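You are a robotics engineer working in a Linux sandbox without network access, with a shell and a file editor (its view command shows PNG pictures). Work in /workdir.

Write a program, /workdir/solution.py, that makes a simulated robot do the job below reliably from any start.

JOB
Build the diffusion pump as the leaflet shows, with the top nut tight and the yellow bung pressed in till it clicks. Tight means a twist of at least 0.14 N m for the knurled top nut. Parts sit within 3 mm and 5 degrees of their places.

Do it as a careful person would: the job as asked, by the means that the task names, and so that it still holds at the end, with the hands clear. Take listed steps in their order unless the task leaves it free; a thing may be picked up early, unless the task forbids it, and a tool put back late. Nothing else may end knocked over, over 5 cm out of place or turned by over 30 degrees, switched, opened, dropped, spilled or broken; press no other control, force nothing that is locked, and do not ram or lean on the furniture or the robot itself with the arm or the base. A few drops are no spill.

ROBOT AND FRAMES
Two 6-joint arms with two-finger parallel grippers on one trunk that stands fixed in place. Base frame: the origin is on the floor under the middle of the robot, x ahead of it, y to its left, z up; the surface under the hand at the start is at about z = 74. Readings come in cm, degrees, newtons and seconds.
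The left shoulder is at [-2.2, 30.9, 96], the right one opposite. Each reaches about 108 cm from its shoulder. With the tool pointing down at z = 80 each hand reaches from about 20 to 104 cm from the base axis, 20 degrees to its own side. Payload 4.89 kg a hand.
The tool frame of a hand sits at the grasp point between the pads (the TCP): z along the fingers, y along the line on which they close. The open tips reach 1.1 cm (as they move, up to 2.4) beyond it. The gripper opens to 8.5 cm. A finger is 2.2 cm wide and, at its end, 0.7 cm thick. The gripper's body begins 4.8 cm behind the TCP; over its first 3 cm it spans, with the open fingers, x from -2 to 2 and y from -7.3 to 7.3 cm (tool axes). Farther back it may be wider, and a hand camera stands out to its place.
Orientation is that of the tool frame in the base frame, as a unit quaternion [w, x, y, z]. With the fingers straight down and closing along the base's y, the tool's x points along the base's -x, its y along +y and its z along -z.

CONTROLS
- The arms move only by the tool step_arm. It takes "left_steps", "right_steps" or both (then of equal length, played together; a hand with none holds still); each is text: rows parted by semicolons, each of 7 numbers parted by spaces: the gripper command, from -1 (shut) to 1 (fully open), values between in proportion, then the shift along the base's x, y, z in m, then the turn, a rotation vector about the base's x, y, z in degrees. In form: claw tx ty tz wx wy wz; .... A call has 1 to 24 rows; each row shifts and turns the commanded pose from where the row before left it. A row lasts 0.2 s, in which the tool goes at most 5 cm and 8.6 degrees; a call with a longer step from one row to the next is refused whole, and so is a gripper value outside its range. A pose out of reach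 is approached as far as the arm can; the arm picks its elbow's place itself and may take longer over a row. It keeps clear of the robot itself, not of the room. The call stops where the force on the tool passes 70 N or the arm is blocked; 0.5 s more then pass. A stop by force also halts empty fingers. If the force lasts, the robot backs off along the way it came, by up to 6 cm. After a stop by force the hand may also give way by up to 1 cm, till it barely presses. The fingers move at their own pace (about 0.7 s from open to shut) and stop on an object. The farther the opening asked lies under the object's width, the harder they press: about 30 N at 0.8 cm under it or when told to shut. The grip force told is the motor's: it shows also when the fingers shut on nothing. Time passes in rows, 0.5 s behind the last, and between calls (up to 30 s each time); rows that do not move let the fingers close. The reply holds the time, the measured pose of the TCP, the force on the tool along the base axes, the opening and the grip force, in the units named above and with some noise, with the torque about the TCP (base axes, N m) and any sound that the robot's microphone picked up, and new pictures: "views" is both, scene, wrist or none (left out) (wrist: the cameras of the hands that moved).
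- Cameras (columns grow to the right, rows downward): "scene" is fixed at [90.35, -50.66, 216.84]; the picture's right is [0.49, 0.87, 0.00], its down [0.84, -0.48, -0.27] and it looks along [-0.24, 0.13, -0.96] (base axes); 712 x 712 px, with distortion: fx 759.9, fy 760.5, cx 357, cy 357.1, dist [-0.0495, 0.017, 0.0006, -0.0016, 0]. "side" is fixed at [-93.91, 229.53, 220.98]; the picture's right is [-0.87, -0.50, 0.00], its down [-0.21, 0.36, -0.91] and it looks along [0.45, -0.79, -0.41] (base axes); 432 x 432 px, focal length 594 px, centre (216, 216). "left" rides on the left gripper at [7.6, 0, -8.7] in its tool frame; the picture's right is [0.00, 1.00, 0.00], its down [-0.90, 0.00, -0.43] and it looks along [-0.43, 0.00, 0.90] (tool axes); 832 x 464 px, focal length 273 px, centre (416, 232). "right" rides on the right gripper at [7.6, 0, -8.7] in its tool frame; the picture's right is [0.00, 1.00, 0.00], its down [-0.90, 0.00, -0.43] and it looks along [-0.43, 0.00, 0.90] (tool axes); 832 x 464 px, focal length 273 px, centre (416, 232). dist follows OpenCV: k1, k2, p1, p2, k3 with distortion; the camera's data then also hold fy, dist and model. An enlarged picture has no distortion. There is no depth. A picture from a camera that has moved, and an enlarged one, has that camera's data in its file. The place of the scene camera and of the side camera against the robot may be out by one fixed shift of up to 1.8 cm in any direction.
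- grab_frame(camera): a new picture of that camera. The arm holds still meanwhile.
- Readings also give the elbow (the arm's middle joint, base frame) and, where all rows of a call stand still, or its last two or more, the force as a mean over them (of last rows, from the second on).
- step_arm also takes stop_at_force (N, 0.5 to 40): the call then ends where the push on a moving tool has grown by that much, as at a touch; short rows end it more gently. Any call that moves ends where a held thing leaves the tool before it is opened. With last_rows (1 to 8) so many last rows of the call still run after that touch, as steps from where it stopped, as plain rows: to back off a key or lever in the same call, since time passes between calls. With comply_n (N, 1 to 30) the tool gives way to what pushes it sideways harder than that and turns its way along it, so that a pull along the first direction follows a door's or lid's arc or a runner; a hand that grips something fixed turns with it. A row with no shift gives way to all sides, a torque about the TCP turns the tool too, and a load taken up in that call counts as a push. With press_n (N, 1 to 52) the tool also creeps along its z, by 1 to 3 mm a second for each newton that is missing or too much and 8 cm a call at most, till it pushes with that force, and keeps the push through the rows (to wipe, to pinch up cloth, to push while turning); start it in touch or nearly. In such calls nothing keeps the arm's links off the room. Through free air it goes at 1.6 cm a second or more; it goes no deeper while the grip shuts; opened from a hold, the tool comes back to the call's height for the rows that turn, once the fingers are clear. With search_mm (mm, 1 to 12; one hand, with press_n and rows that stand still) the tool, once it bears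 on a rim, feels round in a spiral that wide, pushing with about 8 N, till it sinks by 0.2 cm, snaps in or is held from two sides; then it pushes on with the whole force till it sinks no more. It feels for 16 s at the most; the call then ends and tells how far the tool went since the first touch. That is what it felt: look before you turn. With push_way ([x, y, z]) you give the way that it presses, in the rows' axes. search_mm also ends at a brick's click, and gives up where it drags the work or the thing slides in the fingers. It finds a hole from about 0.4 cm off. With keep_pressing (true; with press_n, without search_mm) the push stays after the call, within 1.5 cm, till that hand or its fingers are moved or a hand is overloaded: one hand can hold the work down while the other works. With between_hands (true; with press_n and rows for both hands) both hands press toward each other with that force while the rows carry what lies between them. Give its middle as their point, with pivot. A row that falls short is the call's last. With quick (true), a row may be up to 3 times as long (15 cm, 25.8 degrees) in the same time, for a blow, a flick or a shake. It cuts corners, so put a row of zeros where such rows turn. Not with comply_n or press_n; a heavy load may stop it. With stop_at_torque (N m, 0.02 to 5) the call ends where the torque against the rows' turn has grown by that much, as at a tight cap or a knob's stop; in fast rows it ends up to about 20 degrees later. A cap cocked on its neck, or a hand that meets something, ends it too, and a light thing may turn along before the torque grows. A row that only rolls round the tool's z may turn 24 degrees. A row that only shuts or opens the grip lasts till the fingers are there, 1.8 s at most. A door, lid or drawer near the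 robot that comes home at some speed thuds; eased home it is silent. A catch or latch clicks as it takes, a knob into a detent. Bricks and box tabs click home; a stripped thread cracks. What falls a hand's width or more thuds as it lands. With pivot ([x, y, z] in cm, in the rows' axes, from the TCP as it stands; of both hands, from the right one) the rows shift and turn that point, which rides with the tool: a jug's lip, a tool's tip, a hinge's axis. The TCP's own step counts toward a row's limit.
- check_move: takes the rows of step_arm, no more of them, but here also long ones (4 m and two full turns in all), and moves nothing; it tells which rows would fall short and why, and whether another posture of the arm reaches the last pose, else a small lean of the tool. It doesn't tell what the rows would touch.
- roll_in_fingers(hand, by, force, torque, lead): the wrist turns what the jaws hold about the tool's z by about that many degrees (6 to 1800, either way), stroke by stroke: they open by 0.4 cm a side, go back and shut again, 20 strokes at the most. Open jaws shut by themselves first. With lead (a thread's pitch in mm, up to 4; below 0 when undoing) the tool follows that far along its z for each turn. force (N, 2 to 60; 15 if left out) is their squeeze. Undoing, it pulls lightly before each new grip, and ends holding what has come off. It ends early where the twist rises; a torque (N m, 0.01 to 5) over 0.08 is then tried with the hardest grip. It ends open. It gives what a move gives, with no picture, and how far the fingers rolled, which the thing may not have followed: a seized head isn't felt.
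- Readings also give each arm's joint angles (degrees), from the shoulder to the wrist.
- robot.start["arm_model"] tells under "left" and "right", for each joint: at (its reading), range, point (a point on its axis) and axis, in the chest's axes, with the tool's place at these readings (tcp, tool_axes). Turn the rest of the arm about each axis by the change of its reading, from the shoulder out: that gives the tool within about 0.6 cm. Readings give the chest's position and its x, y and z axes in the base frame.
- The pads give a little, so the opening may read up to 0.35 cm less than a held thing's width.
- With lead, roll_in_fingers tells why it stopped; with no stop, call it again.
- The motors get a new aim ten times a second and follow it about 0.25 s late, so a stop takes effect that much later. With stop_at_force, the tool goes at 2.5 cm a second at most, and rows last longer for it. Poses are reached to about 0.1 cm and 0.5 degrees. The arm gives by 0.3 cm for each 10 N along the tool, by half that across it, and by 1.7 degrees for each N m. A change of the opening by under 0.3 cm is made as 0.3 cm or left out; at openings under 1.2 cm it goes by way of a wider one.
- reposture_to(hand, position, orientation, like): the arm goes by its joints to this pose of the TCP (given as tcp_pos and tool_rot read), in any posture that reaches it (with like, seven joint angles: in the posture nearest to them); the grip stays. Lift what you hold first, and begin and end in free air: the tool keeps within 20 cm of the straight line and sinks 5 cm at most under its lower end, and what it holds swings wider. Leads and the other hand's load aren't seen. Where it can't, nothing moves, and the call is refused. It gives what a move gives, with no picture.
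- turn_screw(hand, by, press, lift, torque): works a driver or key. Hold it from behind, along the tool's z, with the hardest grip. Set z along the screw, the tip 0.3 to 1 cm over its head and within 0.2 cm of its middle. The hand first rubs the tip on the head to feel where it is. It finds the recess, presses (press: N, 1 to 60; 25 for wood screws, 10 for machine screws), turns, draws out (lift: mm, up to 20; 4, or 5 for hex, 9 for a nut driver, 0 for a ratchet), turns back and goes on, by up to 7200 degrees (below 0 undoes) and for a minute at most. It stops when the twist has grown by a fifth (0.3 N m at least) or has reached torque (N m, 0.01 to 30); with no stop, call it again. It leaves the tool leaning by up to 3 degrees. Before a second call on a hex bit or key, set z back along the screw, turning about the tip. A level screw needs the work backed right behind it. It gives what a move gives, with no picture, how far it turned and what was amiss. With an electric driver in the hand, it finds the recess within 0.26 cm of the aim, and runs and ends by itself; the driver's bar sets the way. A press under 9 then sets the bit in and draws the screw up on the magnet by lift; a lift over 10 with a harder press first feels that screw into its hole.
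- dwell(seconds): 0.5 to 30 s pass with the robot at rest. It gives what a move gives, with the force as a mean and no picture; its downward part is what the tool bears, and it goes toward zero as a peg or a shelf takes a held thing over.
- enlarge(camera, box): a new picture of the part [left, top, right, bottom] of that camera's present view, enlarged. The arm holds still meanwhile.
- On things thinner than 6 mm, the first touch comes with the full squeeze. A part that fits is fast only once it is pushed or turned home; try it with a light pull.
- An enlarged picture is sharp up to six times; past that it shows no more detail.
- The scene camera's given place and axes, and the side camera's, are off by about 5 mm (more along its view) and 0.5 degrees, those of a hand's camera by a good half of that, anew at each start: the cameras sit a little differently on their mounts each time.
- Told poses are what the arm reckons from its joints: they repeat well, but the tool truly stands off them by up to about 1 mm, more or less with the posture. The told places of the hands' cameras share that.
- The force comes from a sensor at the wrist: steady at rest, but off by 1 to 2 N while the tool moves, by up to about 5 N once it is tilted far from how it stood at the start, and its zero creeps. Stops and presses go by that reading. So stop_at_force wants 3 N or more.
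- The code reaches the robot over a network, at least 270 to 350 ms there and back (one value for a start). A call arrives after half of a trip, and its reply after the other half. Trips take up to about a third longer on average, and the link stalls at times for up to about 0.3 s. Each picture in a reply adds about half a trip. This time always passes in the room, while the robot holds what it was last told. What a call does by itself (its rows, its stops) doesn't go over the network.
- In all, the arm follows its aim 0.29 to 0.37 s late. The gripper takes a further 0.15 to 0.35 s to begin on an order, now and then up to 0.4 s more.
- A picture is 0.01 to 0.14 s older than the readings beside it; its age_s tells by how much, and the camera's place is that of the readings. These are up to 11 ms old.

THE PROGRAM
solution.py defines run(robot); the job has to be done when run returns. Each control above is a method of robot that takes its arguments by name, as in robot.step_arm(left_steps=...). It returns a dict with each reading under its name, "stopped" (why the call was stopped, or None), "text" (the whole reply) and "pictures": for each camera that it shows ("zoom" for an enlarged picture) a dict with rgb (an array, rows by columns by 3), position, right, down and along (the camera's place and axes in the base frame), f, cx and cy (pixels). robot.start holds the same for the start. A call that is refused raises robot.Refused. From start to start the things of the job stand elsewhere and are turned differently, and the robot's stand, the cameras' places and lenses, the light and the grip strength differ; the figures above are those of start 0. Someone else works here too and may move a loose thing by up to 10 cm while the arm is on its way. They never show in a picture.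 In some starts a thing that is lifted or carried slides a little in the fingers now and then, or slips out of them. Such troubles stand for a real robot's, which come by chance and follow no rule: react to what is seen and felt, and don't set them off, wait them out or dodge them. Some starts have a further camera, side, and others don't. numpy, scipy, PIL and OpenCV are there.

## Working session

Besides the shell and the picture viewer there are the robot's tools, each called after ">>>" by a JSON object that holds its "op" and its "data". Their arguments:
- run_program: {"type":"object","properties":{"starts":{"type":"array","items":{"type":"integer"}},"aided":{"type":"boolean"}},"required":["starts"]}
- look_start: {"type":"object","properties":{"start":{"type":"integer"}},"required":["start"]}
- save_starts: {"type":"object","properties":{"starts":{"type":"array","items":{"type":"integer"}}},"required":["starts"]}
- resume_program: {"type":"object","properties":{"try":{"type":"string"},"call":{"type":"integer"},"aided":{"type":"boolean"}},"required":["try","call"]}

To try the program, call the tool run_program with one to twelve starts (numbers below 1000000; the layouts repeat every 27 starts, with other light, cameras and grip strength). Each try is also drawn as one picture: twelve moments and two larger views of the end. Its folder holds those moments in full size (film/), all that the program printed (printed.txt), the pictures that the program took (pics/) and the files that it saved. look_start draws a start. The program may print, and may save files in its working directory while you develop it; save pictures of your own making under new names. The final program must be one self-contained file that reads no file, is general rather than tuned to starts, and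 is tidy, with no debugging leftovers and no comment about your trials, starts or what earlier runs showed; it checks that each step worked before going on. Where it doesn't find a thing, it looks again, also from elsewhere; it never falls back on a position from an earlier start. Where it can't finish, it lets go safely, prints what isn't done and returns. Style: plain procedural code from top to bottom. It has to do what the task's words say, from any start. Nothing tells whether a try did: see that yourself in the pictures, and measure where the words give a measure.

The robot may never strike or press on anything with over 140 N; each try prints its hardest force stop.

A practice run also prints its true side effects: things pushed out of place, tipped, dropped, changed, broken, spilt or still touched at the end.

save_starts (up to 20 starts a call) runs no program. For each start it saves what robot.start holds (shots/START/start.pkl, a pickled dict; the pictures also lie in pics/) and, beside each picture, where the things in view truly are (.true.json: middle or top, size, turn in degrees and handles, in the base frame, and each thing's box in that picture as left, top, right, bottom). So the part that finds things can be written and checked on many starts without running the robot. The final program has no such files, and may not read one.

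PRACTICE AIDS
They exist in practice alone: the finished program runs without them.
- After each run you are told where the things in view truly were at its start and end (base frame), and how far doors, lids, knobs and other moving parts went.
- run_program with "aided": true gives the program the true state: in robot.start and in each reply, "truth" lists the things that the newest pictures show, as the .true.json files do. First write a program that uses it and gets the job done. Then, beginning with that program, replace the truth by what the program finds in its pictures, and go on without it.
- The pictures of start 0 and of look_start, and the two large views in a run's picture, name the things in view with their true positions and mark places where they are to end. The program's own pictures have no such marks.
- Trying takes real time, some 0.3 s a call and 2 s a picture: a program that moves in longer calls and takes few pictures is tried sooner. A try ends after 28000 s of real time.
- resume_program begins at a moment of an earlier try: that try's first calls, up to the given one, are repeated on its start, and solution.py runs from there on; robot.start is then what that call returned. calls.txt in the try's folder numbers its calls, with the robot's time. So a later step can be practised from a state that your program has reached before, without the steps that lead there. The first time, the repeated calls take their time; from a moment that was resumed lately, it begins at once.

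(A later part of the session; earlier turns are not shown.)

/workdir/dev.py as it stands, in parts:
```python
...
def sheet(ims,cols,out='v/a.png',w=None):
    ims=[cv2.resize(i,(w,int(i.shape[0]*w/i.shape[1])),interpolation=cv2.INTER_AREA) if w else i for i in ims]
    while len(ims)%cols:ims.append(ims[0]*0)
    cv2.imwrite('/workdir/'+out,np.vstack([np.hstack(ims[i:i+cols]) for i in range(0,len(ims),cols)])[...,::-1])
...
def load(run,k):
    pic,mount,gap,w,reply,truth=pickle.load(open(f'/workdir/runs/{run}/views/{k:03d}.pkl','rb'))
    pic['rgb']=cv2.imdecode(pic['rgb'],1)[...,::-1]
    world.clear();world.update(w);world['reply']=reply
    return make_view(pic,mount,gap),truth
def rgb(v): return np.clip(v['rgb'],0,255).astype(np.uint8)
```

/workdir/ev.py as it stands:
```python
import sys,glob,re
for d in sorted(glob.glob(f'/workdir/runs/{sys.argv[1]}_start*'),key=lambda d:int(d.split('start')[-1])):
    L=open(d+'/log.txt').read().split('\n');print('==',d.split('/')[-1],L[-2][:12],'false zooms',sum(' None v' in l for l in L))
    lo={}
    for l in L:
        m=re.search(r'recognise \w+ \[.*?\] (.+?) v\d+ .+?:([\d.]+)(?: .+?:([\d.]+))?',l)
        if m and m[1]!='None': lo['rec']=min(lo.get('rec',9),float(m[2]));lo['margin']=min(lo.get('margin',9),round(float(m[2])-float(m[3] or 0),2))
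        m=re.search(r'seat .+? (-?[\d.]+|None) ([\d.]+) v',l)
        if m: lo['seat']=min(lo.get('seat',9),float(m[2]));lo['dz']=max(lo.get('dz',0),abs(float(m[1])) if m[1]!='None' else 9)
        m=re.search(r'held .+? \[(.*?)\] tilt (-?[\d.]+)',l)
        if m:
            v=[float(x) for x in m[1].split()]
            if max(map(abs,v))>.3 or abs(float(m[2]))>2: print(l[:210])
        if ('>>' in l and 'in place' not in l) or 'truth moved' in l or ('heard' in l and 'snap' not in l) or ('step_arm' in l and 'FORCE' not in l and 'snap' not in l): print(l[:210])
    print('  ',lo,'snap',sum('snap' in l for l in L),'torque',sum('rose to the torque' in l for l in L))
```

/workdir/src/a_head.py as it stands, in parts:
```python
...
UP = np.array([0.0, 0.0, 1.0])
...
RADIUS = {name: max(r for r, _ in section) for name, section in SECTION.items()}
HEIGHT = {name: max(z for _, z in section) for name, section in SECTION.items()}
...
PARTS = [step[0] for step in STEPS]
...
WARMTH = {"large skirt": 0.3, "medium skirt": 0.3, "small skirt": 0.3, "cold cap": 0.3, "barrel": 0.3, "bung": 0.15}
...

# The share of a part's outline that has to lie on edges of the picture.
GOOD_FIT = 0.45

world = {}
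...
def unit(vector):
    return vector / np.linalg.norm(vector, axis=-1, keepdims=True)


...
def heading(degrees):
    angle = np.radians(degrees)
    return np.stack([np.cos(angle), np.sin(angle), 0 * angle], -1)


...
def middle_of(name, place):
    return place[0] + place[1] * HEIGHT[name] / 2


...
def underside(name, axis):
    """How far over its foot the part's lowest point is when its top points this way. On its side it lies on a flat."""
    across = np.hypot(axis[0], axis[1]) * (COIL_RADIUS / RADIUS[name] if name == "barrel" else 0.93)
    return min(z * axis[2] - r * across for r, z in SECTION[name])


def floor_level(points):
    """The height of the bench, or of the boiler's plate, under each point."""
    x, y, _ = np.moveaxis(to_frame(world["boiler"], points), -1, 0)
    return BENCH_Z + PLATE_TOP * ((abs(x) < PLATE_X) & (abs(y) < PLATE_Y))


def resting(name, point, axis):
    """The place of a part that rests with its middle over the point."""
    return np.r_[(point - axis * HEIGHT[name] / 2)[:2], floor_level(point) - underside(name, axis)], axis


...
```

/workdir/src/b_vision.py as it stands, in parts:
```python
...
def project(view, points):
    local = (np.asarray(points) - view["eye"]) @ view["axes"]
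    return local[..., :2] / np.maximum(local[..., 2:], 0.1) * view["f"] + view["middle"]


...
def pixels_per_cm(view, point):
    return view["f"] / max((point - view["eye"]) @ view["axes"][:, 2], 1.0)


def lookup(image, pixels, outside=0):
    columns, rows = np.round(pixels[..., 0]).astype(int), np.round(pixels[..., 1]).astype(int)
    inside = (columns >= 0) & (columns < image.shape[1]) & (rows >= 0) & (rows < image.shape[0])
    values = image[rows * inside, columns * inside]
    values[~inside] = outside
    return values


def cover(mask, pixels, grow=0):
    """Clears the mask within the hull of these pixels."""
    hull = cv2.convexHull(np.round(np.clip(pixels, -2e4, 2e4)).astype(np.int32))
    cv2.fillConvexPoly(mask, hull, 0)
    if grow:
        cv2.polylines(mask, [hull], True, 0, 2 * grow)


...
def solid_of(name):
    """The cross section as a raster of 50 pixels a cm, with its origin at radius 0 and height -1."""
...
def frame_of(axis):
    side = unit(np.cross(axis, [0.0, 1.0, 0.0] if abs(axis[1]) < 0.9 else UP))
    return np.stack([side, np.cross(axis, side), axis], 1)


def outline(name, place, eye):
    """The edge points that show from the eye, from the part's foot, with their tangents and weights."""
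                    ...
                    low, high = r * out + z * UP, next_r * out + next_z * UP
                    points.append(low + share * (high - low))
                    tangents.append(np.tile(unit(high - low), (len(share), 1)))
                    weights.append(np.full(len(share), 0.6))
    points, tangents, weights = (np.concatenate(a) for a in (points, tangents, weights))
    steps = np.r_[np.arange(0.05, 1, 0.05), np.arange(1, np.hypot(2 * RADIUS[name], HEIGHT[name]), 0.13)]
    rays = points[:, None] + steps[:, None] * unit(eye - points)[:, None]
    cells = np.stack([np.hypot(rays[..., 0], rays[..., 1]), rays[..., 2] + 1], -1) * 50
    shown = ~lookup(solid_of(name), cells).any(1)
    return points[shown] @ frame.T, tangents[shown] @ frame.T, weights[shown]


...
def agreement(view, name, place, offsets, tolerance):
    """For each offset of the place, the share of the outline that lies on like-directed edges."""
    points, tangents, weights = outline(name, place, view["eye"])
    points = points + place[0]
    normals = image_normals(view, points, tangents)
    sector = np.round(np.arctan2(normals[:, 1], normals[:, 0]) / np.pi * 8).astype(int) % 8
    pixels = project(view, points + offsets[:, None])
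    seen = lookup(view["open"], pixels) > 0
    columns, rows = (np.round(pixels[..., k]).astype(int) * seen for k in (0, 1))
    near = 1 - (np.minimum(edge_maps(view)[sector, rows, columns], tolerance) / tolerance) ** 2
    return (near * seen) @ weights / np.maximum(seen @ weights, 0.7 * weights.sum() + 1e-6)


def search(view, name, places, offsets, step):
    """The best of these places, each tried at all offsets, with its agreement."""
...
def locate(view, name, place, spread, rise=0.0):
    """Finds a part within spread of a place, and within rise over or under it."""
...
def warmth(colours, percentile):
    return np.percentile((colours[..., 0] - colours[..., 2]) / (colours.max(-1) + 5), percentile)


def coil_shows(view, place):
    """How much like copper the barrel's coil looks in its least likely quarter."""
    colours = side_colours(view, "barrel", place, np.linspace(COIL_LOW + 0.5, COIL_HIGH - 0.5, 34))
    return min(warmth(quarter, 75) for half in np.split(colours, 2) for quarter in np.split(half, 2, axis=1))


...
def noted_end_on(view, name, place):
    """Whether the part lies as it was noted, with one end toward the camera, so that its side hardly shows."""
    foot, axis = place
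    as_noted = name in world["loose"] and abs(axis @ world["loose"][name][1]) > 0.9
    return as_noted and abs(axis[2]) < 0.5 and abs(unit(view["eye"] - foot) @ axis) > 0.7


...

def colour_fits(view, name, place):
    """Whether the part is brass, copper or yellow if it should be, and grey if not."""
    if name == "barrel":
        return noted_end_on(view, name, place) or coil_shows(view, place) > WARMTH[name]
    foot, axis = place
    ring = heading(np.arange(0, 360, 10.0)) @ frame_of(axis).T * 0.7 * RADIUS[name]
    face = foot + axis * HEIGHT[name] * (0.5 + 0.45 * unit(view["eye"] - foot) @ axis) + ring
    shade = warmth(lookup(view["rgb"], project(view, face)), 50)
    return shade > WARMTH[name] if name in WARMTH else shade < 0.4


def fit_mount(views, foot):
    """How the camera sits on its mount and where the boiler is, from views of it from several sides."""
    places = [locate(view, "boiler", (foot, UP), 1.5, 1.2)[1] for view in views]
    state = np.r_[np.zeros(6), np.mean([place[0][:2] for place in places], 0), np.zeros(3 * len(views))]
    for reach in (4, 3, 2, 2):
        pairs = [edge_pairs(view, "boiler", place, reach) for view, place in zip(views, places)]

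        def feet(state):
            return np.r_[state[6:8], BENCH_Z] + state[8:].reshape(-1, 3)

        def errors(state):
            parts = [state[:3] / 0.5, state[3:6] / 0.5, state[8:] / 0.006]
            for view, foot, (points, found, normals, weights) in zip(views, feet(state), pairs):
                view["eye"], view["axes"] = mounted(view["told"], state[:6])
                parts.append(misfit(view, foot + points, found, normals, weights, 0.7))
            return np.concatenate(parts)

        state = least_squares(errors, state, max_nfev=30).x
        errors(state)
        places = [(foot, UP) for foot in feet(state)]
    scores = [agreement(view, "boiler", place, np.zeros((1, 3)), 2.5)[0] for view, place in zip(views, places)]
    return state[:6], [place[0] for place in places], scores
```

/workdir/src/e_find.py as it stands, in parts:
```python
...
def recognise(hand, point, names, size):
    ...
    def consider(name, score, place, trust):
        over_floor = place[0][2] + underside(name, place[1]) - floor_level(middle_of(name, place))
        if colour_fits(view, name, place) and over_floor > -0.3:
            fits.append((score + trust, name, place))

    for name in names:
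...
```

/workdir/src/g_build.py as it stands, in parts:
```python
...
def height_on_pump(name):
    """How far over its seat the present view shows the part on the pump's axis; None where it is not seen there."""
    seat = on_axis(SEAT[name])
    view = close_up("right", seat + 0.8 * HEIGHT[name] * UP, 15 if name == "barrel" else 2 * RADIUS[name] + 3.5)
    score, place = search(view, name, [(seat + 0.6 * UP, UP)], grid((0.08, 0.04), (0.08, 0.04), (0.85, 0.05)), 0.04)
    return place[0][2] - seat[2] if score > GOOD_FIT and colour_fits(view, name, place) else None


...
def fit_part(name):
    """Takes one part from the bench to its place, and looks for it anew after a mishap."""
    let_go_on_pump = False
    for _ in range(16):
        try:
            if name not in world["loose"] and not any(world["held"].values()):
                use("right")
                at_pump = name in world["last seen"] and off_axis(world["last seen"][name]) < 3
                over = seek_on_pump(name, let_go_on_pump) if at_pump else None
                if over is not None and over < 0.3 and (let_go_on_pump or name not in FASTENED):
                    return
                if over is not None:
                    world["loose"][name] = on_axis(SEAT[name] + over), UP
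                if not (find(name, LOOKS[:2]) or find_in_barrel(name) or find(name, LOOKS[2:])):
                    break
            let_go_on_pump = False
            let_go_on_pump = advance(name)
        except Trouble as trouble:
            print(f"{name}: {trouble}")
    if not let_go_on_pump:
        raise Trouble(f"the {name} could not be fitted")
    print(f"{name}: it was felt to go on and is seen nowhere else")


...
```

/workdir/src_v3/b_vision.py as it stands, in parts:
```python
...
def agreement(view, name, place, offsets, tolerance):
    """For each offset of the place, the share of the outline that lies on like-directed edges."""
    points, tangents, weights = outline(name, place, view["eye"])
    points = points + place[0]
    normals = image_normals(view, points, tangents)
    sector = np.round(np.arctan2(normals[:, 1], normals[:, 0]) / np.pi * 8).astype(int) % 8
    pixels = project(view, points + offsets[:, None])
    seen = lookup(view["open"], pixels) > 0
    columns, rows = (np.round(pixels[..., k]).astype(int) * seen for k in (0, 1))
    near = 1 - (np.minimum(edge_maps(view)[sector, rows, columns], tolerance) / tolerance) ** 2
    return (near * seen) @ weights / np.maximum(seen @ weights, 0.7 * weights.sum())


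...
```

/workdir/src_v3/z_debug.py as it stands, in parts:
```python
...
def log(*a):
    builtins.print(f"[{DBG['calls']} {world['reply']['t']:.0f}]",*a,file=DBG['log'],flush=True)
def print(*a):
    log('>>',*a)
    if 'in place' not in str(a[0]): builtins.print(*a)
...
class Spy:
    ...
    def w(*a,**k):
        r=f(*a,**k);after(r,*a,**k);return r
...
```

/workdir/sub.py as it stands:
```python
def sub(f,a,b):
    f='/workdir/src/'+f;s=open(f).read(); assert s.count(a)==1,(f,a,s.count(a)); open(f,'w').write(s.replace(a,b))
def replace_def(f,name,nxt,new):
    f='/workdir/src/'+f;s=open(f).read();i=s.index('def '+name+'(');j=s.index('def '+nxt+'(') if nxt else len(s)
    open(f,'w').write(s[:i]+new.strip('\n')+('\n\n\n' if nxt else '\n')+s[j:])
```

```bash
cd /workdir && python3 ev.py 021
```

```text
== 021_start29 [269 681] >> false zooms 0
   {'rec': 0.53, 'margin': 0.27, 'seat': 0.67, 'dz': 0.15} snap 1 torque 1
== 021_start31 [284 720] >> false zooms 6
[41 67] >> splash plate: the fingers shut to 0.0 cm, which is not its width
   {'rec': 0.73, 'margin': 0.35, 'seat': 0.73, 'dz': 0.15} snap 1 torque 1
== 021_start32 [284 728] >> false zooms 3
[46 84] >> splash plate: caught 5.0 cm too high
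[57 106]    truth moved barrel [79.8, -28.8, 80.2] [82.2, -34.7, 80.2] 0
   {'rec': 0.75, 'margin': 0.27, 'seat': 0.72, 'dz': 0.15} snap 1 torque 1
== 021_start33 [728 1562] > false zooms 112
[82 151]     step_arm stopped in row 12 (right hand): the held thing left the tool ['heard: thud'] [65.34, -23.05, 92.95] [0.9, 0.1, 0.5] [-0.04, 0.13, 0.01] 0.0
[82 154] >> large chimney: the large chimney slipped out of the fingers
[160 313]     step_arm stopped in row 6 (right hand): the held thing left the tool [] [75.97, -53.13, 86.85] [0.0, -0.2, -0.6] [0.0, 0.0, -0.01] 0.0
[160 315] >> medium skirt: the medium skirt slipped out of the fingers
[221 437]   held small skirt [0.64 0.03 0.27] tilt 30.2 v71 small skirt:0.85 small skirt:0.9 small skirt:0.9 mid [ 58.34 -46.85  85.06] TRUE [58.4, -46.8, 85.0] 0 gap 2.87
[223 440]   held small skirt [0.64 0.04 0.27] tilt 30.2 v72 small skirt:0.86 small skirt:0.9 small skirt:0.9 mid [ 60.63 -42.95  82.26] TRUE [60.7, -42.9, 82.2] 0 gap 2.87
[228 453] >> set down right [ 58.01 -47.63  84.57  59.88  30.28]
[326 810] >> bung: it is not where it was
[353 859] >> bung: it is not where it was
[380 908] >> bung: it is not where it was
[407 956] >> bung: it is not where it was
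[434 1006] >> bung: it is not where it was
[461 1055] >> bung: it is not where it was
[488 1105] >> bung: it is not where it was
[515 1156] >> bung: it is not where it was
[543 1208] >> bung: it is not where it was
[571 1263] >> bung: it is not where it was
[601 1320] >> bung: it is not where it was
[629 1375] >> bung: it is not where it was
[656 1423] >> bung: it is not where it was
[683 1472] >> bung: it is not where it was
   {'rec': 0.7, 'margin': 0.19, 'seat': 0.66, 'dz': 0.25} snap 1 torque 1
== 021_start34 [332 826] >> false zooms 5
[40 67] >> splash plate: the fingers shut to 0.0 cm, which is not its width
[60 106] >> splash plate: caught 5.1 cm too high
[108 205]   held large skirt [0.71 0.05 0.23] tilt 30.1 v39 large skirt:0.85 large skirt:0.89 large skirt:0.89 mid [ 63.15 -42.6   85.04] TRUE [63.2, -42.7, 85.0] 0 gap 4.56
[110 208]   held large skirt [0.71 0.01 0.23] tilt 30.1 v40 large skirt:0.85 large skirt:0.91 large skirt:0.91 mid [ 67.71 -42.78  82.16] TRUE [67.7, -42.8, 82.2] 0 gap 4.56
[115 221] >> set down right [ 62.6  -42.62  84.29   0.22  30.13]
[171 335]   held medium skirt [-0.44  0.04  0.12] tilt -30.5 v53 medium skirt:0.7 medium skirt:0.87 medium skirt:0.88 mid [ 72.2  -42.69  85.13] TRUE [72.2, -42.7, 85.0] 1 gap 3.72
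[173 338]   held medium skirt [-0.43  0.04  0.12] tilt -30.5 v54 medium skirt:0.8 medium skirt:0.9 medium skirt:0.9 mid [ 67.78 -42.7   82.33] TRUE [67.8, -42.7, 82.1] 0 gap 3.72
[178 351] >> set down right [ 73.2  -42.67  84.39   0.31 -30.6 ]
   {'rec': 0.71, 'margin': 0.3, 'seat': 0.65, 'dz': 0.2} snap 1 torque 1
== 021_start36 [369 935] >> false zooms 6
[39 66]     step_arm stopped in row 9 (right hand): the held thing left the tool [] [76.75, -30.47, 78.35] [-0.3, -0.6, -0.4] [0.08, -0.04, -0.02] 1.4
[39 69] >> splash plate: the splash plate slipped out of the fingers
[142 298] >> medium skirt: the fingers shut to 0.0 cm, which is not its width
[155 322]     step_arm stopped in row 6 (right hand): the held thing left the tool [] [65.91, -49.62, 87.73] [-0.2, -0.4, -0.2] [0.07, -0.01, -0.02] 0.9
[155 324] >> medium skirt: the medium skirt slipped out of the fingers
[191 398]     step_arm stopped in row 7 (right hand): the held thing left the tool ['heard: thud'] [71.05, -20.26, 91.51] [0.1, -0.4, 0.1] [0.06, 0.04, 0.01] 0.0
[191 400] >> small chimney: the small chimney slipped out of the fingers
[206 428]   held small chimney [ 1.19  0.02 -1.24] tilt 90.0 v64 small chimney:0.63 small chimney:0.7 small chimney:0.68 mid [ 69.66 -15.7   86.31] TRUE [69.6, -15.7, 86.3] 90 gap 1.79
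[208 431]   held small chimney [ 1.15  0.05 -1.24] tilt 90.0 v65 small chimney:0.54 small chimney:0.63 small chimney:0.63 mid [ 69.68 -15.71  82.28] TRUE [69.6, -15.7, 82.3] 90 gap 1.79
[213 444] >> set down right [ 69.71 -15.94  85.55 -45.03  -0.26]
[227 473]   held small chimney [ 1.81  0.13 -1.36] tilt 58.7 v68 small chimney:0.46 small chimney:0.66 small chimney:0.66 mid [ 71.92 -10.86  84.04] TRUE [71.4, -12.3, 83.9] 13 gap 1.79
[229 476]   held small chimney [ 0.98 -0.04 -0.33] tilt 60.5 v69 small chimney:0.52 small chimney:0.57 small chimney:0.79 mid [ 69.14 -20.    82.47] TRUE [69.1, -20.2, 82.5] 14 gap 1.79
[234 490] >> set down right [  71.9   -10.95   82.72 -105.18   47.69]
   {'rec': 0.66, 'margin': 0.24, 'seat': 0.67, 'dz': 0.25} snap 1 torque 1
== 021_start37 [488 1221] > false zooms 3
[110 230] >> medium chimney: the fingers shut to 0.0 cm, which is not its width
[125 260]   held medium chimney [ 1.25 -0.05 -0.3 ] tilt 44.2 v42 medium chimney:0.44 medium chimney:0.73 medium chimney:0.73 mid [ 75.07 -14.58  84.01] TRUE [75.1, -14.6, 84.0] 1 gap 2.48
[127 262]   held medium chimney [ 1.24 -0.05 -0.3 ] tilt 44.2 v43 medium chimney:0.78 medium chimney:0.79 medium chimney:0.79 mid [ 79.69 -19.24  82.58] TRUE [79.8, -19.2, 82.5] 0 gap 2.48
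[132 276] >> set down right [ 74.53 -13.93  83.34 -44.86  44.17]
[164 344]     step_arm stopped in row 4 (right hand): the held thing left the tool ['heard: thud'] [61.04, -31.77, 94.24] [-0.8, -0.1, -0.8] [0.03, -0.11, -0.03] 0.0
[164 346] >> medium skirt: the medium skirt slipped out of the fingers
[243 510]   held top nut [-0.4  -0.12  0.15] tilt -14.5 v66 top nut:0.67 top nut:0.77 top nut:0.77 mid [ 78.65 -47.47  85.83] TRUE [78.7, -47.3, 85.8] 0 gap 2.07
[245 513]   held top nut [-0.32 -0.07 -0.02] tilt -14.6 v67 top nut:0.61 top nut:0.73 top nut:0.61 mid [ 76.63 -46.18  82.3 ] TRUE [76.7, -46.1, 82.1] 0 gap 2.07
[250 526] >> set down right [ 78.97 -47.53  85.51 -30.15 -14.41]
[286 755]     step_arm stopped in row 6 (right hand): the held thing left the tool ['heard: thud'] [72.4, -36.69, 94.47] [-0.6, 0.1, 0.1] [0.0, -0.11, 0.0] 0.0
[286 757] >> cold cap: the cold cap slipped out of the fingers
[299 785] >> meet (array([52.7,  2.8, 94. ]), np.float64(40.0))
[301 792]   held cold cap [ 0.02 -0.02 -1.63] tilt 179.9 v78 cold cap:0.39 cold cap:0.51 cold cap:0.5 mid [52.81  2.8  95.54] TRUE [52.7, 2.8, 95.5] 90 gap 3.29
[312 826] >> handed left ('cold cap', array([0.08, 0.  , 2.45]), array([-0.,  0., -1.]))
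[314 830]     step_arm stopped in row 9 (left hand): the held thing left the tool [] [62.15, -4.04, 88.44] [0.5, 1.3, -1.9] [-0.26, 0.19, 0.07] 0.0
[314 833] >> cold cap: the cold cap slipped out of the fingers
[328 864] >> meet (array([52.7,  2.8, 94. ]), np.float64(40.0))
[330 870]   held cold cap [ 0.01 -0.07 -1.72] tilt 179.7 v83 cold cap:0.35 cold cap:0.55 cold cap:0.54 mid [52.6   2.7  95.53] TRUE [52.6, 2.8, 95.6] 90 gap 3.29
[341 905] >> handed left ('cold cap', array([-0.07,  0.  ,  2.53]), array([ 0., -0., -1.]))
[344 915]   held cold cap [ 0.52 -0.1  -0.02] tilt -0.4 v84 cold cap:0.16 cold cap:0.21 cold cap:0.78 mid [ 70.35 -19.65  86.38] TRUE [70.6, -19.3, 86.4] 0 gap 3.29
[346 918]   held cold cap [ 0.49 -0.1  -0.02] tilt -0.4 v85 cold cap:0.82 cold cap:0.8 cold cap:0.8 mid [ 70.73 -19.19  82.26] TRUE [70.9, -18.9, 82.3] 0 gap 3.29
[351 932] >> set down left [ 71.04 -18.74  85.48  44.67  -0.32]
[386 1005]   held barrel [ 5.18 -0.09 -1.28] tilt 30.3 v93 barrel:0.81 barrel:0.84 barrel:0.84 mid [ 72.39 -15.09  90.58] TRUE [72.4, -15.0, 90.6] 0 gap 5.8
[388 1009]   held barrel [ 5.15 -0.12 -1.28] tilt 30.3 v94 barrel:0.78 barrel:0.77 barrel:0.77 mid [ 76.67 -16.29  87.64] TRUE [76.7, -16.2, 87.6] 0 gap 5.8
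[393 1023] >> set down right [ 71.77 -14.72  93.1  -15.33  30.16]
[426 1095]     step_arm stopped in row 6 (right hand): the held thing left the tool [] [91.19, -68.03, 86.33] [-0.1, -0.3, 1.6] [-0.12, 0.14, 0.05] 0.0
[426 1097] >> bung: the bung slipped out of the fingers
[441 1126]     step_arm stopped in row 6 (right hand): the held thing left the tool [] [91.29, -67.01, 88.87] [-0.5, -0.3, -0.1] [0.01, -0.07, 0.04] 0.0
[441 1129] >> bung: the bung slipped out of the fingers
[459 1162]   held bung [ 0.56 -0.1  -0.04] tilt 15.1 v109 bung:0.68 bung:0.74 bung:0.73 mid [ 74.28 -49.27  86.32] TRUE [74.4, -49.1, 86.2] 1 gap 2.21
[461 1165]   held bung [ 0.59 -0.07 -0.04] tilt 15.1 v110 bung:0.7 bung:0.74 bung:0.74 mid [ 76.68 -49.13  82.7 ] TRUE [76.8, -49.0, 82.6] 0 gap 2.21
[466 1178] >> set down right [ 73.98 -49.08  86.37  -0.01  14.93]
   {'rec': 0.6, 'margin': 0.14, 'seat': 0.65, 'dz': 0.15} snap 1 torque 1
== 021_start38 [306 804] >> false zooms 5
[147 309] >> medium skirt: caught 4.2 cm too high
[254 690]   held barrel [ 2.6  -0.02 -0.36] tilt 14.9 v71 barrel:0.67 barrel:0.74 barrel:0.74 mid [ 67.34 -15.42  91.47] TRUE [67.4, -15.4, 91.5] 1 gap 5.78
[256 694]   held barrel [ 2.61  0.01 -0.36] tilt 14.9 v72 barrel:0.72 barrel:0.74 barrel:0.74 mid [ 69.62 -15.94  87.71] TRUE [69.7, -15.9, 87.7] 0 gap 5.78
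[261 708] >> set down right [ 67.04 -15.35  93.97 -14.83  14.83]
   {'rec': 0.64, 'margin': 0.25, 'seat': 0.56, 'dz': 0.15} snap 1 torque 1
== 021_start39 [405 1007] > false zooms 0
[192 381]   held top nut [-0.24  0.05  0.14] tilt -14.8 v51 top nut:0.69 top nut:0.71 top nut:0.64 mid [ 67.67 -41.56  85.82] TRUE [67.7, -41.7, 85.8] 0 gap 2.16
[194 384]   held top nut [-0.26  0.06  0.14] tilt -14.8 v52 top nut:0.73 top nut:0.75 top nut:0.76 mid [ 65.67 -42.76  82.1 ] TRUE [65.7, -42.9, 82.1] 0 gap 2.16
[199 396] >> set down right [ 68.02 -41.44  85.43  29.92 -14.75]
[209 414]     step_arm None ['heard: thud'] [65.74, -42.76, 88.21] [-0.5, 0.6, 0.1] [-0.08, -0.07, -0.01] 1.53
[209 416] >> top nut: the top nut slipped out of the fingers
[210 416]     step_arm stopped in row 1 (right hand): the held thing left the tool [] [65.75, -42.76, 88.19] [-0.3, 0.7, 0.1] [-0.1, -0.05, -0.01] 0.0
[210 416] >> top nut: the arm was stopped: stopped in row 1 (right hand): the held thing left the tool; the commanded pose is now the measured one
[228 453]   held top nut [ 0.21  0.64 -0.94] tilt 90.1 v60 top nut:0.59 top nut:0.59 top nut:0.54 mid [ 59.66 -33.59  86.82] TRUE [59.7, -33.9, 86.6] 89 gap 1.2
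[230 455]   held top nut [-0.11  0.62 -0.42] tilt 82.7 v61 top nut:0.57 top nut:0.63 top nut:0.72 mid [ 59.72 -34.15  81.98] TRUE [59.7, -34.1, 82.3] 89 gap 1.2
[235 468] >> set down right [ 59.58 -33.65  85.98 -74.89  -0.07]
[247 498]   held top nut [-0.86 -0.02 -1.06] tilt -90.0 v64 top nut:0.68 top nut:0.81 top nut:0.8 mid [ 57.87 -24.29  83.92] TRUE [57.9, -24.4, 83.8] 137 gap 2.16
[249 501]   held top nut [-0.87  0.03 -1.06] tilt -90.0 v65 top nut:0.82 top nut:0.83 top nut:0.81 mid [ 59.58 -30.84  82.63] TRUE [59.6, -30.9, 82.5] 137 gap 2.16
[254 514] >> set down right [ 57.65 -23.54  82.67 105.08 -47.05]
[271 550] >> top nut: its thread does not catch this way up
[274 554]   held top nut [ 0.1   0.07 -1.35] tilt 179.7 v69 top nut:0.62 top nut:0.75 top nut:0.75 mid [ 59.55 -30.74  86.28] TRUE [59.7, -30.8, 86.2] 180 gap 2.2
[276 556]   held top nut [ 0.09  0.04 -1.35] tilt 179.7 v70 top nut:0.75 top nut:0.75 top nut:0.76 mid [ 59.6  -30.81  82.12] TRUE [59.7, -30.9, 82.0] 180 gap 2.2
[281 568] >> set down right [ 59.83 -30.81  85.57  15.06  -0.47]
[291 591] >> meet (array([53.44,  3.17, 94.  ]), np.float64(40.0))
[293 597]   held top nut [ 0.04  0.03 -0.66] tilt -179.8 v73 top nut:0.79 top nut:0.8 top nut:0.8 mid [53.53  3.21 94.98] TRUE [53.6, 3.1, 95.0] 90 gap 2.16
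[304 631] >> handed left ('top nut', array([-0.09,  0.  ,  3.1 ]), array([-0.,  0., -1.]))
[307 641]   held top nut [-0.3   0.04  0.47] tilt 0.2 v74 top nut:0.69 top nut:0.71 top nut:0.71 mid [ 71.63 -18.55  85.99] TRUE [71.6, -18.6, 85.9] 0 gap 2.2
[309 644]   held top nut [-0.33  0.06  0.47] tilt 0.2 v75 top nut:0.74 top nut:0.77 top nut:0.77 mid [ 71.56 -18.72  82.13] TRUE [71.6, -18.7, 82.0] 0 gap 2.2
[314 657] >> set down left [ 71.34 -19.1   86.19  45.28   0.17]
   {'rec': 0.62, 'margin': 0.2, 'seat': 0.69, 'dz': 0.1} snap 1 torque 1
== 021_start40 [324 835] >> false zooms 13
[123 252]   held medium chimney [ 0.46 -0.08 -0.07] tilt 14.7 v47 medium chimney:0.67 medium chimney:0.82 medium chimney:0.82 mid [ 69.47 -24.85  86.32] TRUE [69.5, -24.8, 86.3] 1 gap 2.6
[125 254]   held medium chimney [ 0.45 -0.04 -0.07] tilt 14.7 v48 medium chimney:0.85 medium chimney:0.84 medium chimney:0.86 mid [ 71.67 -24.03  82.63] TRUE [71.7, -23.9, 82.6] 0 gap 2.6
[130 268] >> set down right [ 69.09 -24.77  85.76  15.22  14.53]
[185 384] >> small chimney: the fingers shut to 0.0 cm, which is not its width
   {'rec': 0.77, 'margin': 0.28, 'seat': 0.67, 'dz': 0.2} snap 1 torque 1
```

```bash
cd /workdir && grep -n "bung" runs/021_start33/log.txt | cut -c1-240 | awk 'NR<=3 || /\[3[0-9][0-9] /' | head -24; grep -A12 "^\[683 " runs/021_start33/log.txt | cut -c1-200 | head -5;  grep -B12 "shut right bung" runs/021_start33/log.txt | cut -c1-240
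```

```text
9:[20 36]   recognise right [ 63.68 -53.96  75.2 ] None v11 bung:0.88 top nut:0.41 cold cap:0.34
19:[31 48]   recognise right [ 63.75 -54.08  75.2 ] None v21 bung:0.9 small chimney:0.39 top nut:0.31
23:[36 56]   recognise right [ 63.7  -53.54  75.2 ] None v25 bung:0.8 medium chimney:0.3 large skirt:0.29
138:[301 759]   recognise right [41.26 -3.08 75.2 ] None v87 bung:0.05
146:[321 804] grip bung (np.float64(0.0), 'right', array([ 63.82, -54.21,  77.57,   0.  ,   0.  ]), np.float64(4.6))
147:[321 804] grip bung (np.float64(0.0), 'right', array([ 63.82, -54.21,  77.57,   0.  ,   0.  ]), np.float64(4.6))
148:[326 810]   recognise right [ 63.82 -54.21  75.2 ] None v92 bung:0.86 bung:0.23 bung:0.21
149:[326 810] >> bung: it is not where it was
151:[329 814]   recognise right [ 63.7  -54.08  75.2 ] None v94 bung:0.87 bung:0.27 bung:0.23
153:[332 818]   recognise right [ 63.72 -53.92  75.2 ] None v96 bung:0.87 bung:0.24 bung:0.23
155:[335 823]   recognise right [ 63.74 -54.08  75.2 ] None v98 bung:0.86 bung:0.21 bung:0.17
157:[338 829]   recognise right [ 63.69 -53.69  75.2 ] None v100 bung:0.8 bung:0.29 bung:0.19
159:[341 835]   recognise right [ 67.63 -54.85  75.2 ] None v102 bung:0.14 bung:0.09 bung:0.02
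162:[346 847]   recognise right [ 63.57 -54.08  75.2 ] None v105 bung:0.84 bung:0.32 bung:0.23
164:[349 852]   recognise right [ 63.59 -53.79  75.2 ] bung v107 bung:0.83 [ 63.85 -54.23  75.2 ] [0. 0. 1.] TRUE [63.8, -54.0, 75.2] 0
165:[349 852] grip bung (np.float64(3.0), 'right', array([ 63.85, -54.23,  77.57, -30.  ,   0.  ]), np.float64(4.6))
166:[349 852] grip bung (np.float64(3.0), 'right', array([ 63.85, -54.23,  77.57, -30.  ,   0.  ]), np.float64(4.6))
167:[353 859]   recognise right [ 63.85 -54.23  75.2 ] None v109 bung:0.85 bung:0.25 bung:0.14
168:[353 859] >> bung: it is not where it was
170:[356 863]   recognise right [ 63.71 -54.08  75.2 ] None v111 bung:0.86 bung:0.22 bung:0.17
172:[359 867]   recognise right [ 63.7  -53.91  75.2 ] None v113 bung:0.88 bung:0.24 bung:0.23
174:[362 872]   recognise right [ 63.75 -54.1   75.2 ] None v115 bung:0.88 bung:0.2 bung:0.16
176:[365 877]   recognise right [ 63.72 -53.65  75.2 ] None v117 bung:0.81 bung:0.3 bung:0.21
178:[368 884]   recognise right [ 67.7  -54.81  75.2 ] None v119 bung:0.12 bung:0.06 bung:0.03
[683 1472]   recognise right [ 63.84 -54.21  75.2 ] None v315 bung:0.83 bung:0.27 bung:0.2
[683 1472] >> bung: it is not where it was
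[684 1476] look [ 63.85 -54.14 106.01  -0.23   0.  ] True
[686 1476]   recognise right [ 63.72 -54.06  75.2 ] None v317 bung:0.87 bung:0.23 bung:0.17
[687 1480] look [ 64.66 -30.92 105.99   0.11  -0.  ] True
[693 1491] look [ 66.63  -1.91 106.03  -0.23   0.23] True
[695 1491]   recognise right [ 63.72 -53.57  75.2 ] None v323 bung:0.78 bung:0.31 bung:0.2
[696 1497] look [ 84.66 -64.   105.97  -0.23  -0.  ] True
[698 1497]   recognise right [ 67.7  -54.81  75.2 ] None v325 bung:0.15 bung:0.07 bung:0.02
[699 1504] look [ 76.38   4.06 104.9   -0.33  14.7 ] True
[701 1509] look [ 44.62 -53.89 106.06   0.34   0.23] True
[703 1509]   recognise right [ 63.59 -54.08  75.2 ] None v328 bung:0.84 bung:0.32 bung:0.25
[704 1514] look [ 44.63  -8.05 106.    -0.11  -0.23] True
[706 1514]   recognise right [ 63.58 -53.78  75.2 ] bung v330 bung:0.84 [ 63.84 -54.25  75.2 ] [0. 0. 1.] TRUE [63.8, -54.0, 75.2] 0
[706 1514] grip bung (np.float64(46.0), 'right', array([ 63.84, -54.25,  77.57, -60.  ,   0.  ]), np.float64(4.6))
[706 1514] grip bung (np.float64(46.0), 'right', array([ 63.84, -54.25,  77.57, -60.  ,   0.  ]), np.float64(4.6))
[710 1522]   recognise right [ 63.84 -54.25  75.2 ] bung v332 bung:0.85 [ 63.73 -54.05  75.2 ] [0. 0. 1.] TRUE [63.8, -54.0, 75.2] 0
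[714 1533]   shut right bung [ 63.71 -54.01  77.61 -59.75  -0.06] 2.15 (array([-0.07,  0.  ,  3.58]), array([ 0., -0., -1.]))
```

```bash
cd /workdir && cat > t25.py <<'E'
from dev import *
import re,sys,collections
def shade(view,name,place):
    foot, axis = place
    ring = heading(np.arange(0, 360, 10.0)) @ frame_of(axis).T * 0.7 * RADIUS[name]
    face = foot + axis * HEIGHT[name] * (0.5 + 0.45 * unit(view["eye"] - foot) @ axis) + ring
    return lookup(view["rgb"], project(view, face))
out=[]
for f in sorted(glob.glob('runs/01[3-7]_*/log.txt')+glob.glob('runs/021_*/log.txt')):
    run=f.split('/')[1];cnt=collections.Counter()
    for l in open(f):
        m=re.search(r'recognise right \[(.*?)\] (.+?) v(\d+) (.+?):([\d.]+)',l)
        if not m or float(m[5])<.6: continue
        n=m[4];k=int(m[3])
        if cnt[n]>=3: continue
        v,t=load(run,k)
        if n not in t or t[n]['tilt']>3: continue
        c=np.array(t[n]['centre']);p=np.array([float(x) for x in m[1].split()])
        if np.linalg.norm(c[:2]-p[:2])>2.5 or c[2]>81: continue
        s,pl=locate(v,n,resting(n,c,UP),.6)
        if s<.55: continue
        cnt[n]+=1
        u=project(v,middle_of(n,pl)).astype(int);h=int((RADIUS[n]+1.2+3*(n=='barrel'))*pixels_per_cm(v,pl[0]))
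        im=cv2.resize(np.pad(rgb(v),((600,600),(600,600),(0,0)))[u[1]-h+600:u[1]+h+600,u[0]-h+600:u[0]+h+600],(160,160),interpolation=cv2.INTER_AREA)
        col=shade(v,n,pl) if n!='barrel' else None
        out.append(dict(run=run,k=k,n=n,pl=pl,im=im,w=coil_shows(v,pl) if n=='barrel' else warmth(col,50),col=col))
pickle.dump(out,open('colours.pkl','wb'))
ims=[]
for n in PARTS:
    o=sorted([x for x in out if x['n']==n],key=lambda x:x['w']*(1 if n in WARMTH else -1))
    print(n,len(o),[round(float(x['w']),2) for x in o[:7]],round(float(o[-1]['w']),2),o[0]['run'])
    ims+=[x['im'] for x in o[:3]]
sheet(ims,11)
E
time python3 t25.py
```

```text
splash plate 75 [0.19, 0.18, 0.18, 0.18, 0.17, 0.17, 0.16] -0.05 017_start7
large chimney 72 [0.13, 0.13, 0.11, 0.11, 0.11, 0.1, 0.1] -0.06 017_start7
large skirt 76 [0.0, 0.0, 0.06, 0.13, 0.37, 0.4, 0.45] 0.69 017_start13
medium chimney 70 [0.08, 0.08, 0.08, 0.07, 0.07, 0.05, 0.05] -0.04 017_start7
medium skirt 65 [0.49, 0.5, 0.52, 0.53, 0.53, 0.54, 0.54] 0.7 017_start4
small chimney 60 [0.09, 0.08, 0.08, 0.06, 0.06, 0.05, 0.04] -0.07 021_start32
small skirt 58 [0.58, 0.59, 0.6, 0.6, 0.61, 0.61, 0.61] 0.73 021_start33
top nut 51 [0.14, 0.14, 0.14, 0.12, 0.12, 0.1, 0.1] -0.04 014_start0
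cold cap 52 [0.0, 0.0, 0.0, 0.02, 0.28, 0.39, 0.44] 0.68 013_start11
barrel 54 [0.29, 0.43, 0.47, 0.5, 0.5, 0.5, 0.51] 0.7 017_start13
bung 51 [0.0, 0.09, 0.12, 0.14, 0.21, 0.24, 0.26] 0.78 015_start13
real	1m19.299s
user	1m16.395s
sys	0m2.706s
```

View /workdir/v/a.png

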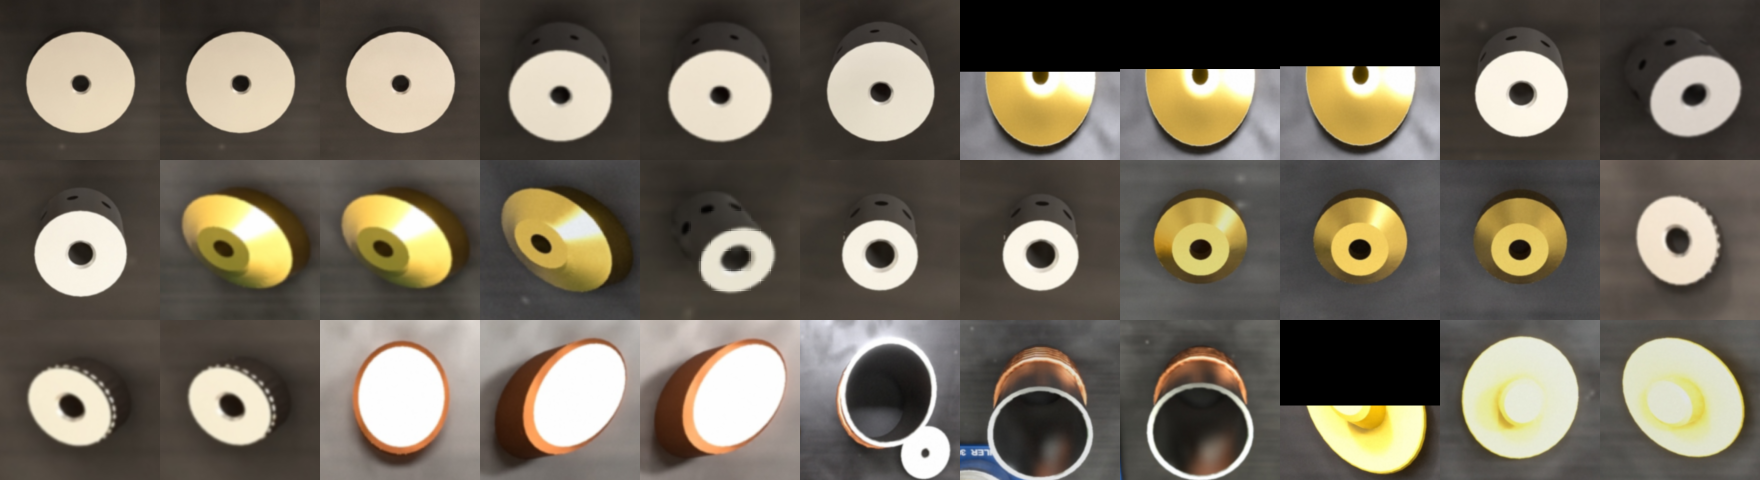

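```bash
cd /workdir && python3 - <<'E'
from sub import *
replace_def('b_vision.py','colour_fits','fit_mount','''
def colour_fits(view, name, place):
    """Whether the part is brass, copper or yellow where it does not glare if it should be, and grey if not."""
    if name == "barrel":
        return noted_end_on(view, name, place) or coil_shows(view, place) > WARMTH[name]
    beside = np.ones_like(view["open"])
    cover(beside, project(view, place[0] + outline(name, place, view["eye"])[0]))
    colours = view["rgb"][(beside == 0) & (view["open"] > 0)]
    return len(colours) > 0 and (warmth(colours, 85) > WARMTH[name] if name in WARMTH else warmth(colours, 50) < 0.35)
''')
sub('e_find.py','''        over_floor = place[0][2] + underside(name, place[1]) - floor_level(middle_of(name, place))
        if colour_fits(view, name, place) and over_floor > -0.3:
            fits.append((score + trust, name, place))
''','''        if place[0][2] + underside(name, place[1]) > floor_level(middle_of(name, place)) - 0.3:
            fits.append((score + trust - OFF_COLOUR * (not colour_fits(view, name, place)), name, place))
''')
sub('g_build.py','if score > GOOD_FIT and colour_fits(view, name, place) else None','if score - OFF_COLOUR * (not colour_fits(view, name, place)) > GOOD_FIT else None')
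sub('a_head.py','''on edges of the picture.
GOOD_FIT = 0.45''','''on edges of the picture, and how much more if its colour seems wrong.
GOOD_FIT, OFF_COLOUR = 0.45, 0.25''')
E
cat > t26.py <<'E'
from dev import *
out=pickle.load(open('colours.pkl','rb'))
for x in out:
    if x['n']=='barrel': continue
    v,t=load(x['run'],x['k']);b=np.ones_like(v['open']);cover(b,project(v,x['pl'][0]+outline(x['n'],x['pl'],v['eye'])[0]));c=v['rgb'][(b==0)&(v['open']>0)]
    x['a'],x['b']=warmth(c,85),warmth(c,50)
for n in PARTS:
    if n=='barrel': continue
    o=[x for x in out if x['n']==n];a=np.sort([x['a'] for x in o]);b=np.sort([x['b'] for x in o])
    print(n,'p85',a[:4].round(2),a[-3:].round(2),'p50',b[:4].round(2),b[-3:].round(2))
E
python3 t26.py; for r in 021_start32 021_start34 021_start38; do grep -B3 -A6 "too high" runs/$r/log.txt | grep "held\|FORCE\|lowered\|high" | cut -c1-220; grep "^\[.*boiler" runs/$r/log.txt | tail -1; done
```

```text
splash plate p85 [-0.04 -0.03 -0.03 -0.01] [0.19 0.19 0.26] p50 [-0.05 -0.04 -0.04 -0.01] [0.18 0.18 0.19]
large chimney p85 [-0.03 -0.03 -0.02 -0.02] [0.14 0.14 0.18] p50 [-0.05 -0.04 -0.04 -0.04] [0.11 0.13 0.13]
large skirt p85 [0.5  0.54 0.58 0.6 ] [0.72 0.73 0.73] p50 [0.38 0.42 0.47 0.47] [0.69 0.69 0.69]
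medium chimney p85 [-0.03 -0.03 -0.03 -0.02] [0.17 0.18 0.2 ] p50 [-0.04 -0.04 -0.03 -0.03] [0.08 0.08 0.09]
medium skirt p85 [0.6  0.62 0.62 0.62] [0.71 0.73 0.74] p50 [0.46 0.47 0.48 0.5 ] [0.68 0.69 0.69]
small chimney p85 [-0.03 -0.01 -0.01 -0.01] [0.18 0.19 0.21] p50 [-0.06 -0.06 -0.04 -0.04] [0.12 0.12 0.12]
small skirt p85 [0.61 0.62 0.62 0.62] [0.73 0.74 0.75] p50 [0.54 0.55 0.57 0.58] [0.68 0.68 0.7 ]
top nut p85 [0.   0.01 0.03 0.03] [0.27 0.27 0.3 ] p50 [-0.04 -0.01 -0.01 -0.01] [0.14 0.15 0.15]
cold cap p85 [0.54 0.55 0.55 0.55] [0.71 0.72 0.74] p50 [0.   0.   0.   0.02] [0.67 0.67 0.68]
bung p85 [0.26 0.31 0.42 0.44] [0.81 0.82 0.89] p50 [0.1  0.11 0.13 0.22] [0.77 0.78 0.78]
[42 74]   held splash plate [ 0.07  0.   -0.14] tilt 0.1 v23 splash plate:0.55 splash plate:0.71 splash plate:0.72 mid [ 71.65 -35.99  91.38] TRUE [71.7, -36.0, 91.3] 0 gap 4.39
[45 80]     step_arm stopped in row 5 (right hand): FORCE [] [71.69, -36.03, 88.51] [-0.9, 0.6, -0.7] [0.0, -0.01, -0.01] 4.39
[46 84] >> splash plate: caught 5.0 cm too high
[47 84]   held splash plate [ 0.06 -0.01 -0.12] tilt 1.6 v24 splash plate:0.57 splash plate:0.69 splash plate:0.69 mid [ 71.76 -36.09  91.2 ] TRUE [71.8, -36.0, 91.1] 2 gap 4.39
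[51 96]   lowered splash plate [ 71.65 -35.99  80.92] 81.26 [-0.4, 0.1, -0.5]
[16 32] boiler [ 71.64 -36.01 -90.  ]
[56 97]   held splash plate [ 0.09  0.06 -0.15] tilt -0.2 v28 splash plate:0.65 splash plate:0.79 splash plate:0.8 mid [ 76.59 -30.77  91.32] TRUE [76.6, -30.8, 91.2] 0 gap 4.37
[59 103]     step_arm stopped in row 4 (right hand): FORCE [] [76.7, -30.97, 88.57] [-0.5, 0.1, 0.0] [0.0, 0.06, 0.04] 4.37
[60 106] >> splash plate: caught 5.1 cm too high
[61 106]   held splash plate [ 0.07  0.03 -0.15] tilt -0.2 v29 splash plate:0.73 splash plate:0.81 splash plate:0.8 mid [ 76.74 -30.94  91.19] TRUE [76.8, -31.0, 91.1] 1 gap 4.37
[65 118]   lowered splash plate [ 76.58 -30.92  81.04] 81.29 [-0.1, 0.0, -0.4]
[16 32] boiler [ 76.6  -30.89 -88.5 ]
[144 299]   held medium skirt [ 0.02 -0.03 -0.13] tilt -0.1 v50 medium skirt:0.76 medium skirt:0.94 medium skirt:0.94 mid [ 66.48 -30.97  91.64] TRUE [66.5, -30.9, 91.6] 0 gap 3.76
[146 302]     step_arm stopped in row 20 (right hand): FORCE [] [66.62, -30.98, 89.16] [-0.2, 0.0, 0.3] [0.02, -0.02, -0.01] 3.76
[147 309] >> medium skirt: caught 4.2 cm too high
[148 309]   held medium skirt [ 0.04  0.04 -0.13] tilt -0.1 v51 medium skirt:0.91 medium skirt:0.91 medium skirt:0.9 mid [ 66.54 -30.9   91.5 ] TRUE [66.6, -30.9, 91.4] 0 gap 3.76
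[152 319]     step_arm stopped in row 7 (right hand): FORCE [] [66.63, -31.07, 85.03] [-0.3, 0.4, 1.7] [-0.02, 0.02, 0.03] 3.76
[152 322]   lowered medium skirt [ 66.59 -31.03  82.72] 82.6 [-0.3, 0.4, 1.7]
[16 34] boiler [ 66.56 -31.03 -90.  ]
```

```bash
cd /workdir && python3 - <<'E'
from sub import *
sub('b_vision.py','0.7 * weights.sum() + 1e-6)','0.7 * weights.sum())')
sub('b_vision.py','''    shown = ~lookup(solid_of(name), cells).any(1)
''','''    hidden = lookup(solid_of(name), cells).any(1)
    shown = ~hidden | hidden.all()
''')
sub('g_build.py','''        except Trouble as trouble:
            print(f"{name}: {trouble}")''','''        except (Trouble, world["robot"].Refused) as trouble:
            print(f"{name}: {trouble}")''')
E
grep -h "truth moved" runs/0{09,10,11,12,13,16,21}*/log.txt | cut -c1-140; python3 - <<'E'
import glob,pickle,numpy as np
for d in sorted(glob.glob('/workdir/runs/021_*')+glob.glob('/workdir/runs/017_*')):
    fs=sorted(glob.glob(d+'/views/*.pkl'));T=pickle.load(open(fs[-1],'rb'))
    t=T[5];w=T[3]
    print(d[-11:],[(n,v['centre']) for n,v in t.items() if 'leaflet' in n],w['leaflet'].round(1),w['bench'].round(1))
E
```

```text
[43 72]    truth moved barrel [55.0, -24.6, 80.2] [59.0, -18.7, 80.2] 0
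[35 56]    truth moved bung [71.4, -18.7, 75.2] [72.7, -10.7, 75.2] 0
[43 74]    truth moved barrel [67.5, -17.6, 80.2] [73.8, -17.8, 80.2] 0
[255 488]    truth moved medium chimney [62.1, -19.0, 75.2] [60.3, -10.7, 75.2] 90
[255 488]    truth moved small chimney [67.4, -16.3, 74.9] [68.2, -20.8, 75.0] 180
[255 488]    truth moved small skirt [58.1, -28.6, 74.7] [61.4, -37.7, 74.7] 0
[105 190]    truth moved cold cap [78.6, -44.7, 74.8] [78.5, -45.0, 74.8] 0
[173 343]    truth moved large skirt [96.5, -65.1, 74.7] [96.8, -65.7, 74.7] 0
[241 477]    truth moved bung [71.3, -18.6, 75.2] [71.5, -19.6, 75.2] 0
[214 414]    truth moved small skirt [73.2, -17.1, 74.7] [68.5, -17.7, 74.7] 180
[57 106]    truth moved barrel [79.8, -28.8, 80.2] [82.2, -34.7, 80.2] 0
/017_start1 [('diffusion pump leaflet', [97.4, -27.8, 87.3])] [ 87.6 -27.9   0.9] [ 29.7 -93.9   0. ]
017_start13 [('diffusion pump leaflet', [97.7, -37.0, 87.3])] [ 88.3 -37.    0.9] [ 30.2 -99.    0.3]
/017_start2 [('diffusion pump leaflet', [92.8, -30.2, 87.3])] [ 83.2 -29.8  -1.5] [ 24.9 -93.9   0.3]
/017_start4 [('diffusion pump leaflet', [97.3, -31.2, 87.3])] [ 87.5 -30.7  -2.1] [ 30.  -93.9   0.3]
/017_start6 [('diffusion pump leaflet', [92.0, -29.6, 87.3])] [ 82.5 -29.8   0.9] [ 24.8 -94.    0. ]
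/017_start7 [('diffusion pump leaflet', [102.0, -34.4, 87.3])] [ 92.4 -34.5   0.5] [ 35.1 -94.    0.3]
021_start29 [('diffusion pump leaflet', [92.6, -30.2, 87.3])] [ 83.2 -30.   -0.7] [ 24.8 -94.1   0.3]
021_start31 [('diffusion pump leaflet', [97.3, -31.2, 87.3])] [ 87.8 -30.8  -1.7] [ 30.  -94.1   0.3]
021_start32 [('diffusion pump leaflet', [97.5, -36.0, 87.3])] [ 88.2 -35.8  -0.5] [ 29.6 -99.    0. ]
021_start33 [('diffusion pump leaflet', [92.0, -29.6, 87.3])] [ 82.5 -29.7   0.3] [ 24.6 -94.    0. ]
021_start34 [('diffusion pump leaflet', [102.0, -34.4, 87.3])] [ 92.5 -34.4   0.3] [ 35.1 -93.9   0.4]
021_start36 [('diffusion pump leaflet', [92.5, -31.0, 87.3])] [ 82.9 -31.1   0.5] [ 25.  -93.9   0.3]
021_start37 [('diffusion pump leaflet', [96.0, -37.1, 87.3])] [ 86.6 -37.   -0.8] [ 34.7 -94.2   0. ]
021_start38 [('diffusion pump leaflet', [92.4, -32.3, 87.3])] [ 82.6 -32.3  -0.4] [ 24.6 -94.    0. ]
021_start39 [('diffusion pump leaflet', [91.9, -23.1, 87.3])] [ 82.6 -25.6  17.2] [ 30.  -94.    0.3]
021_start40 [('diffusion pump leaflet', [97.7, -37.0, 87.3])] [ 88.1 -37.2   0.6] [ 29.7 -99.1   0. ]
```

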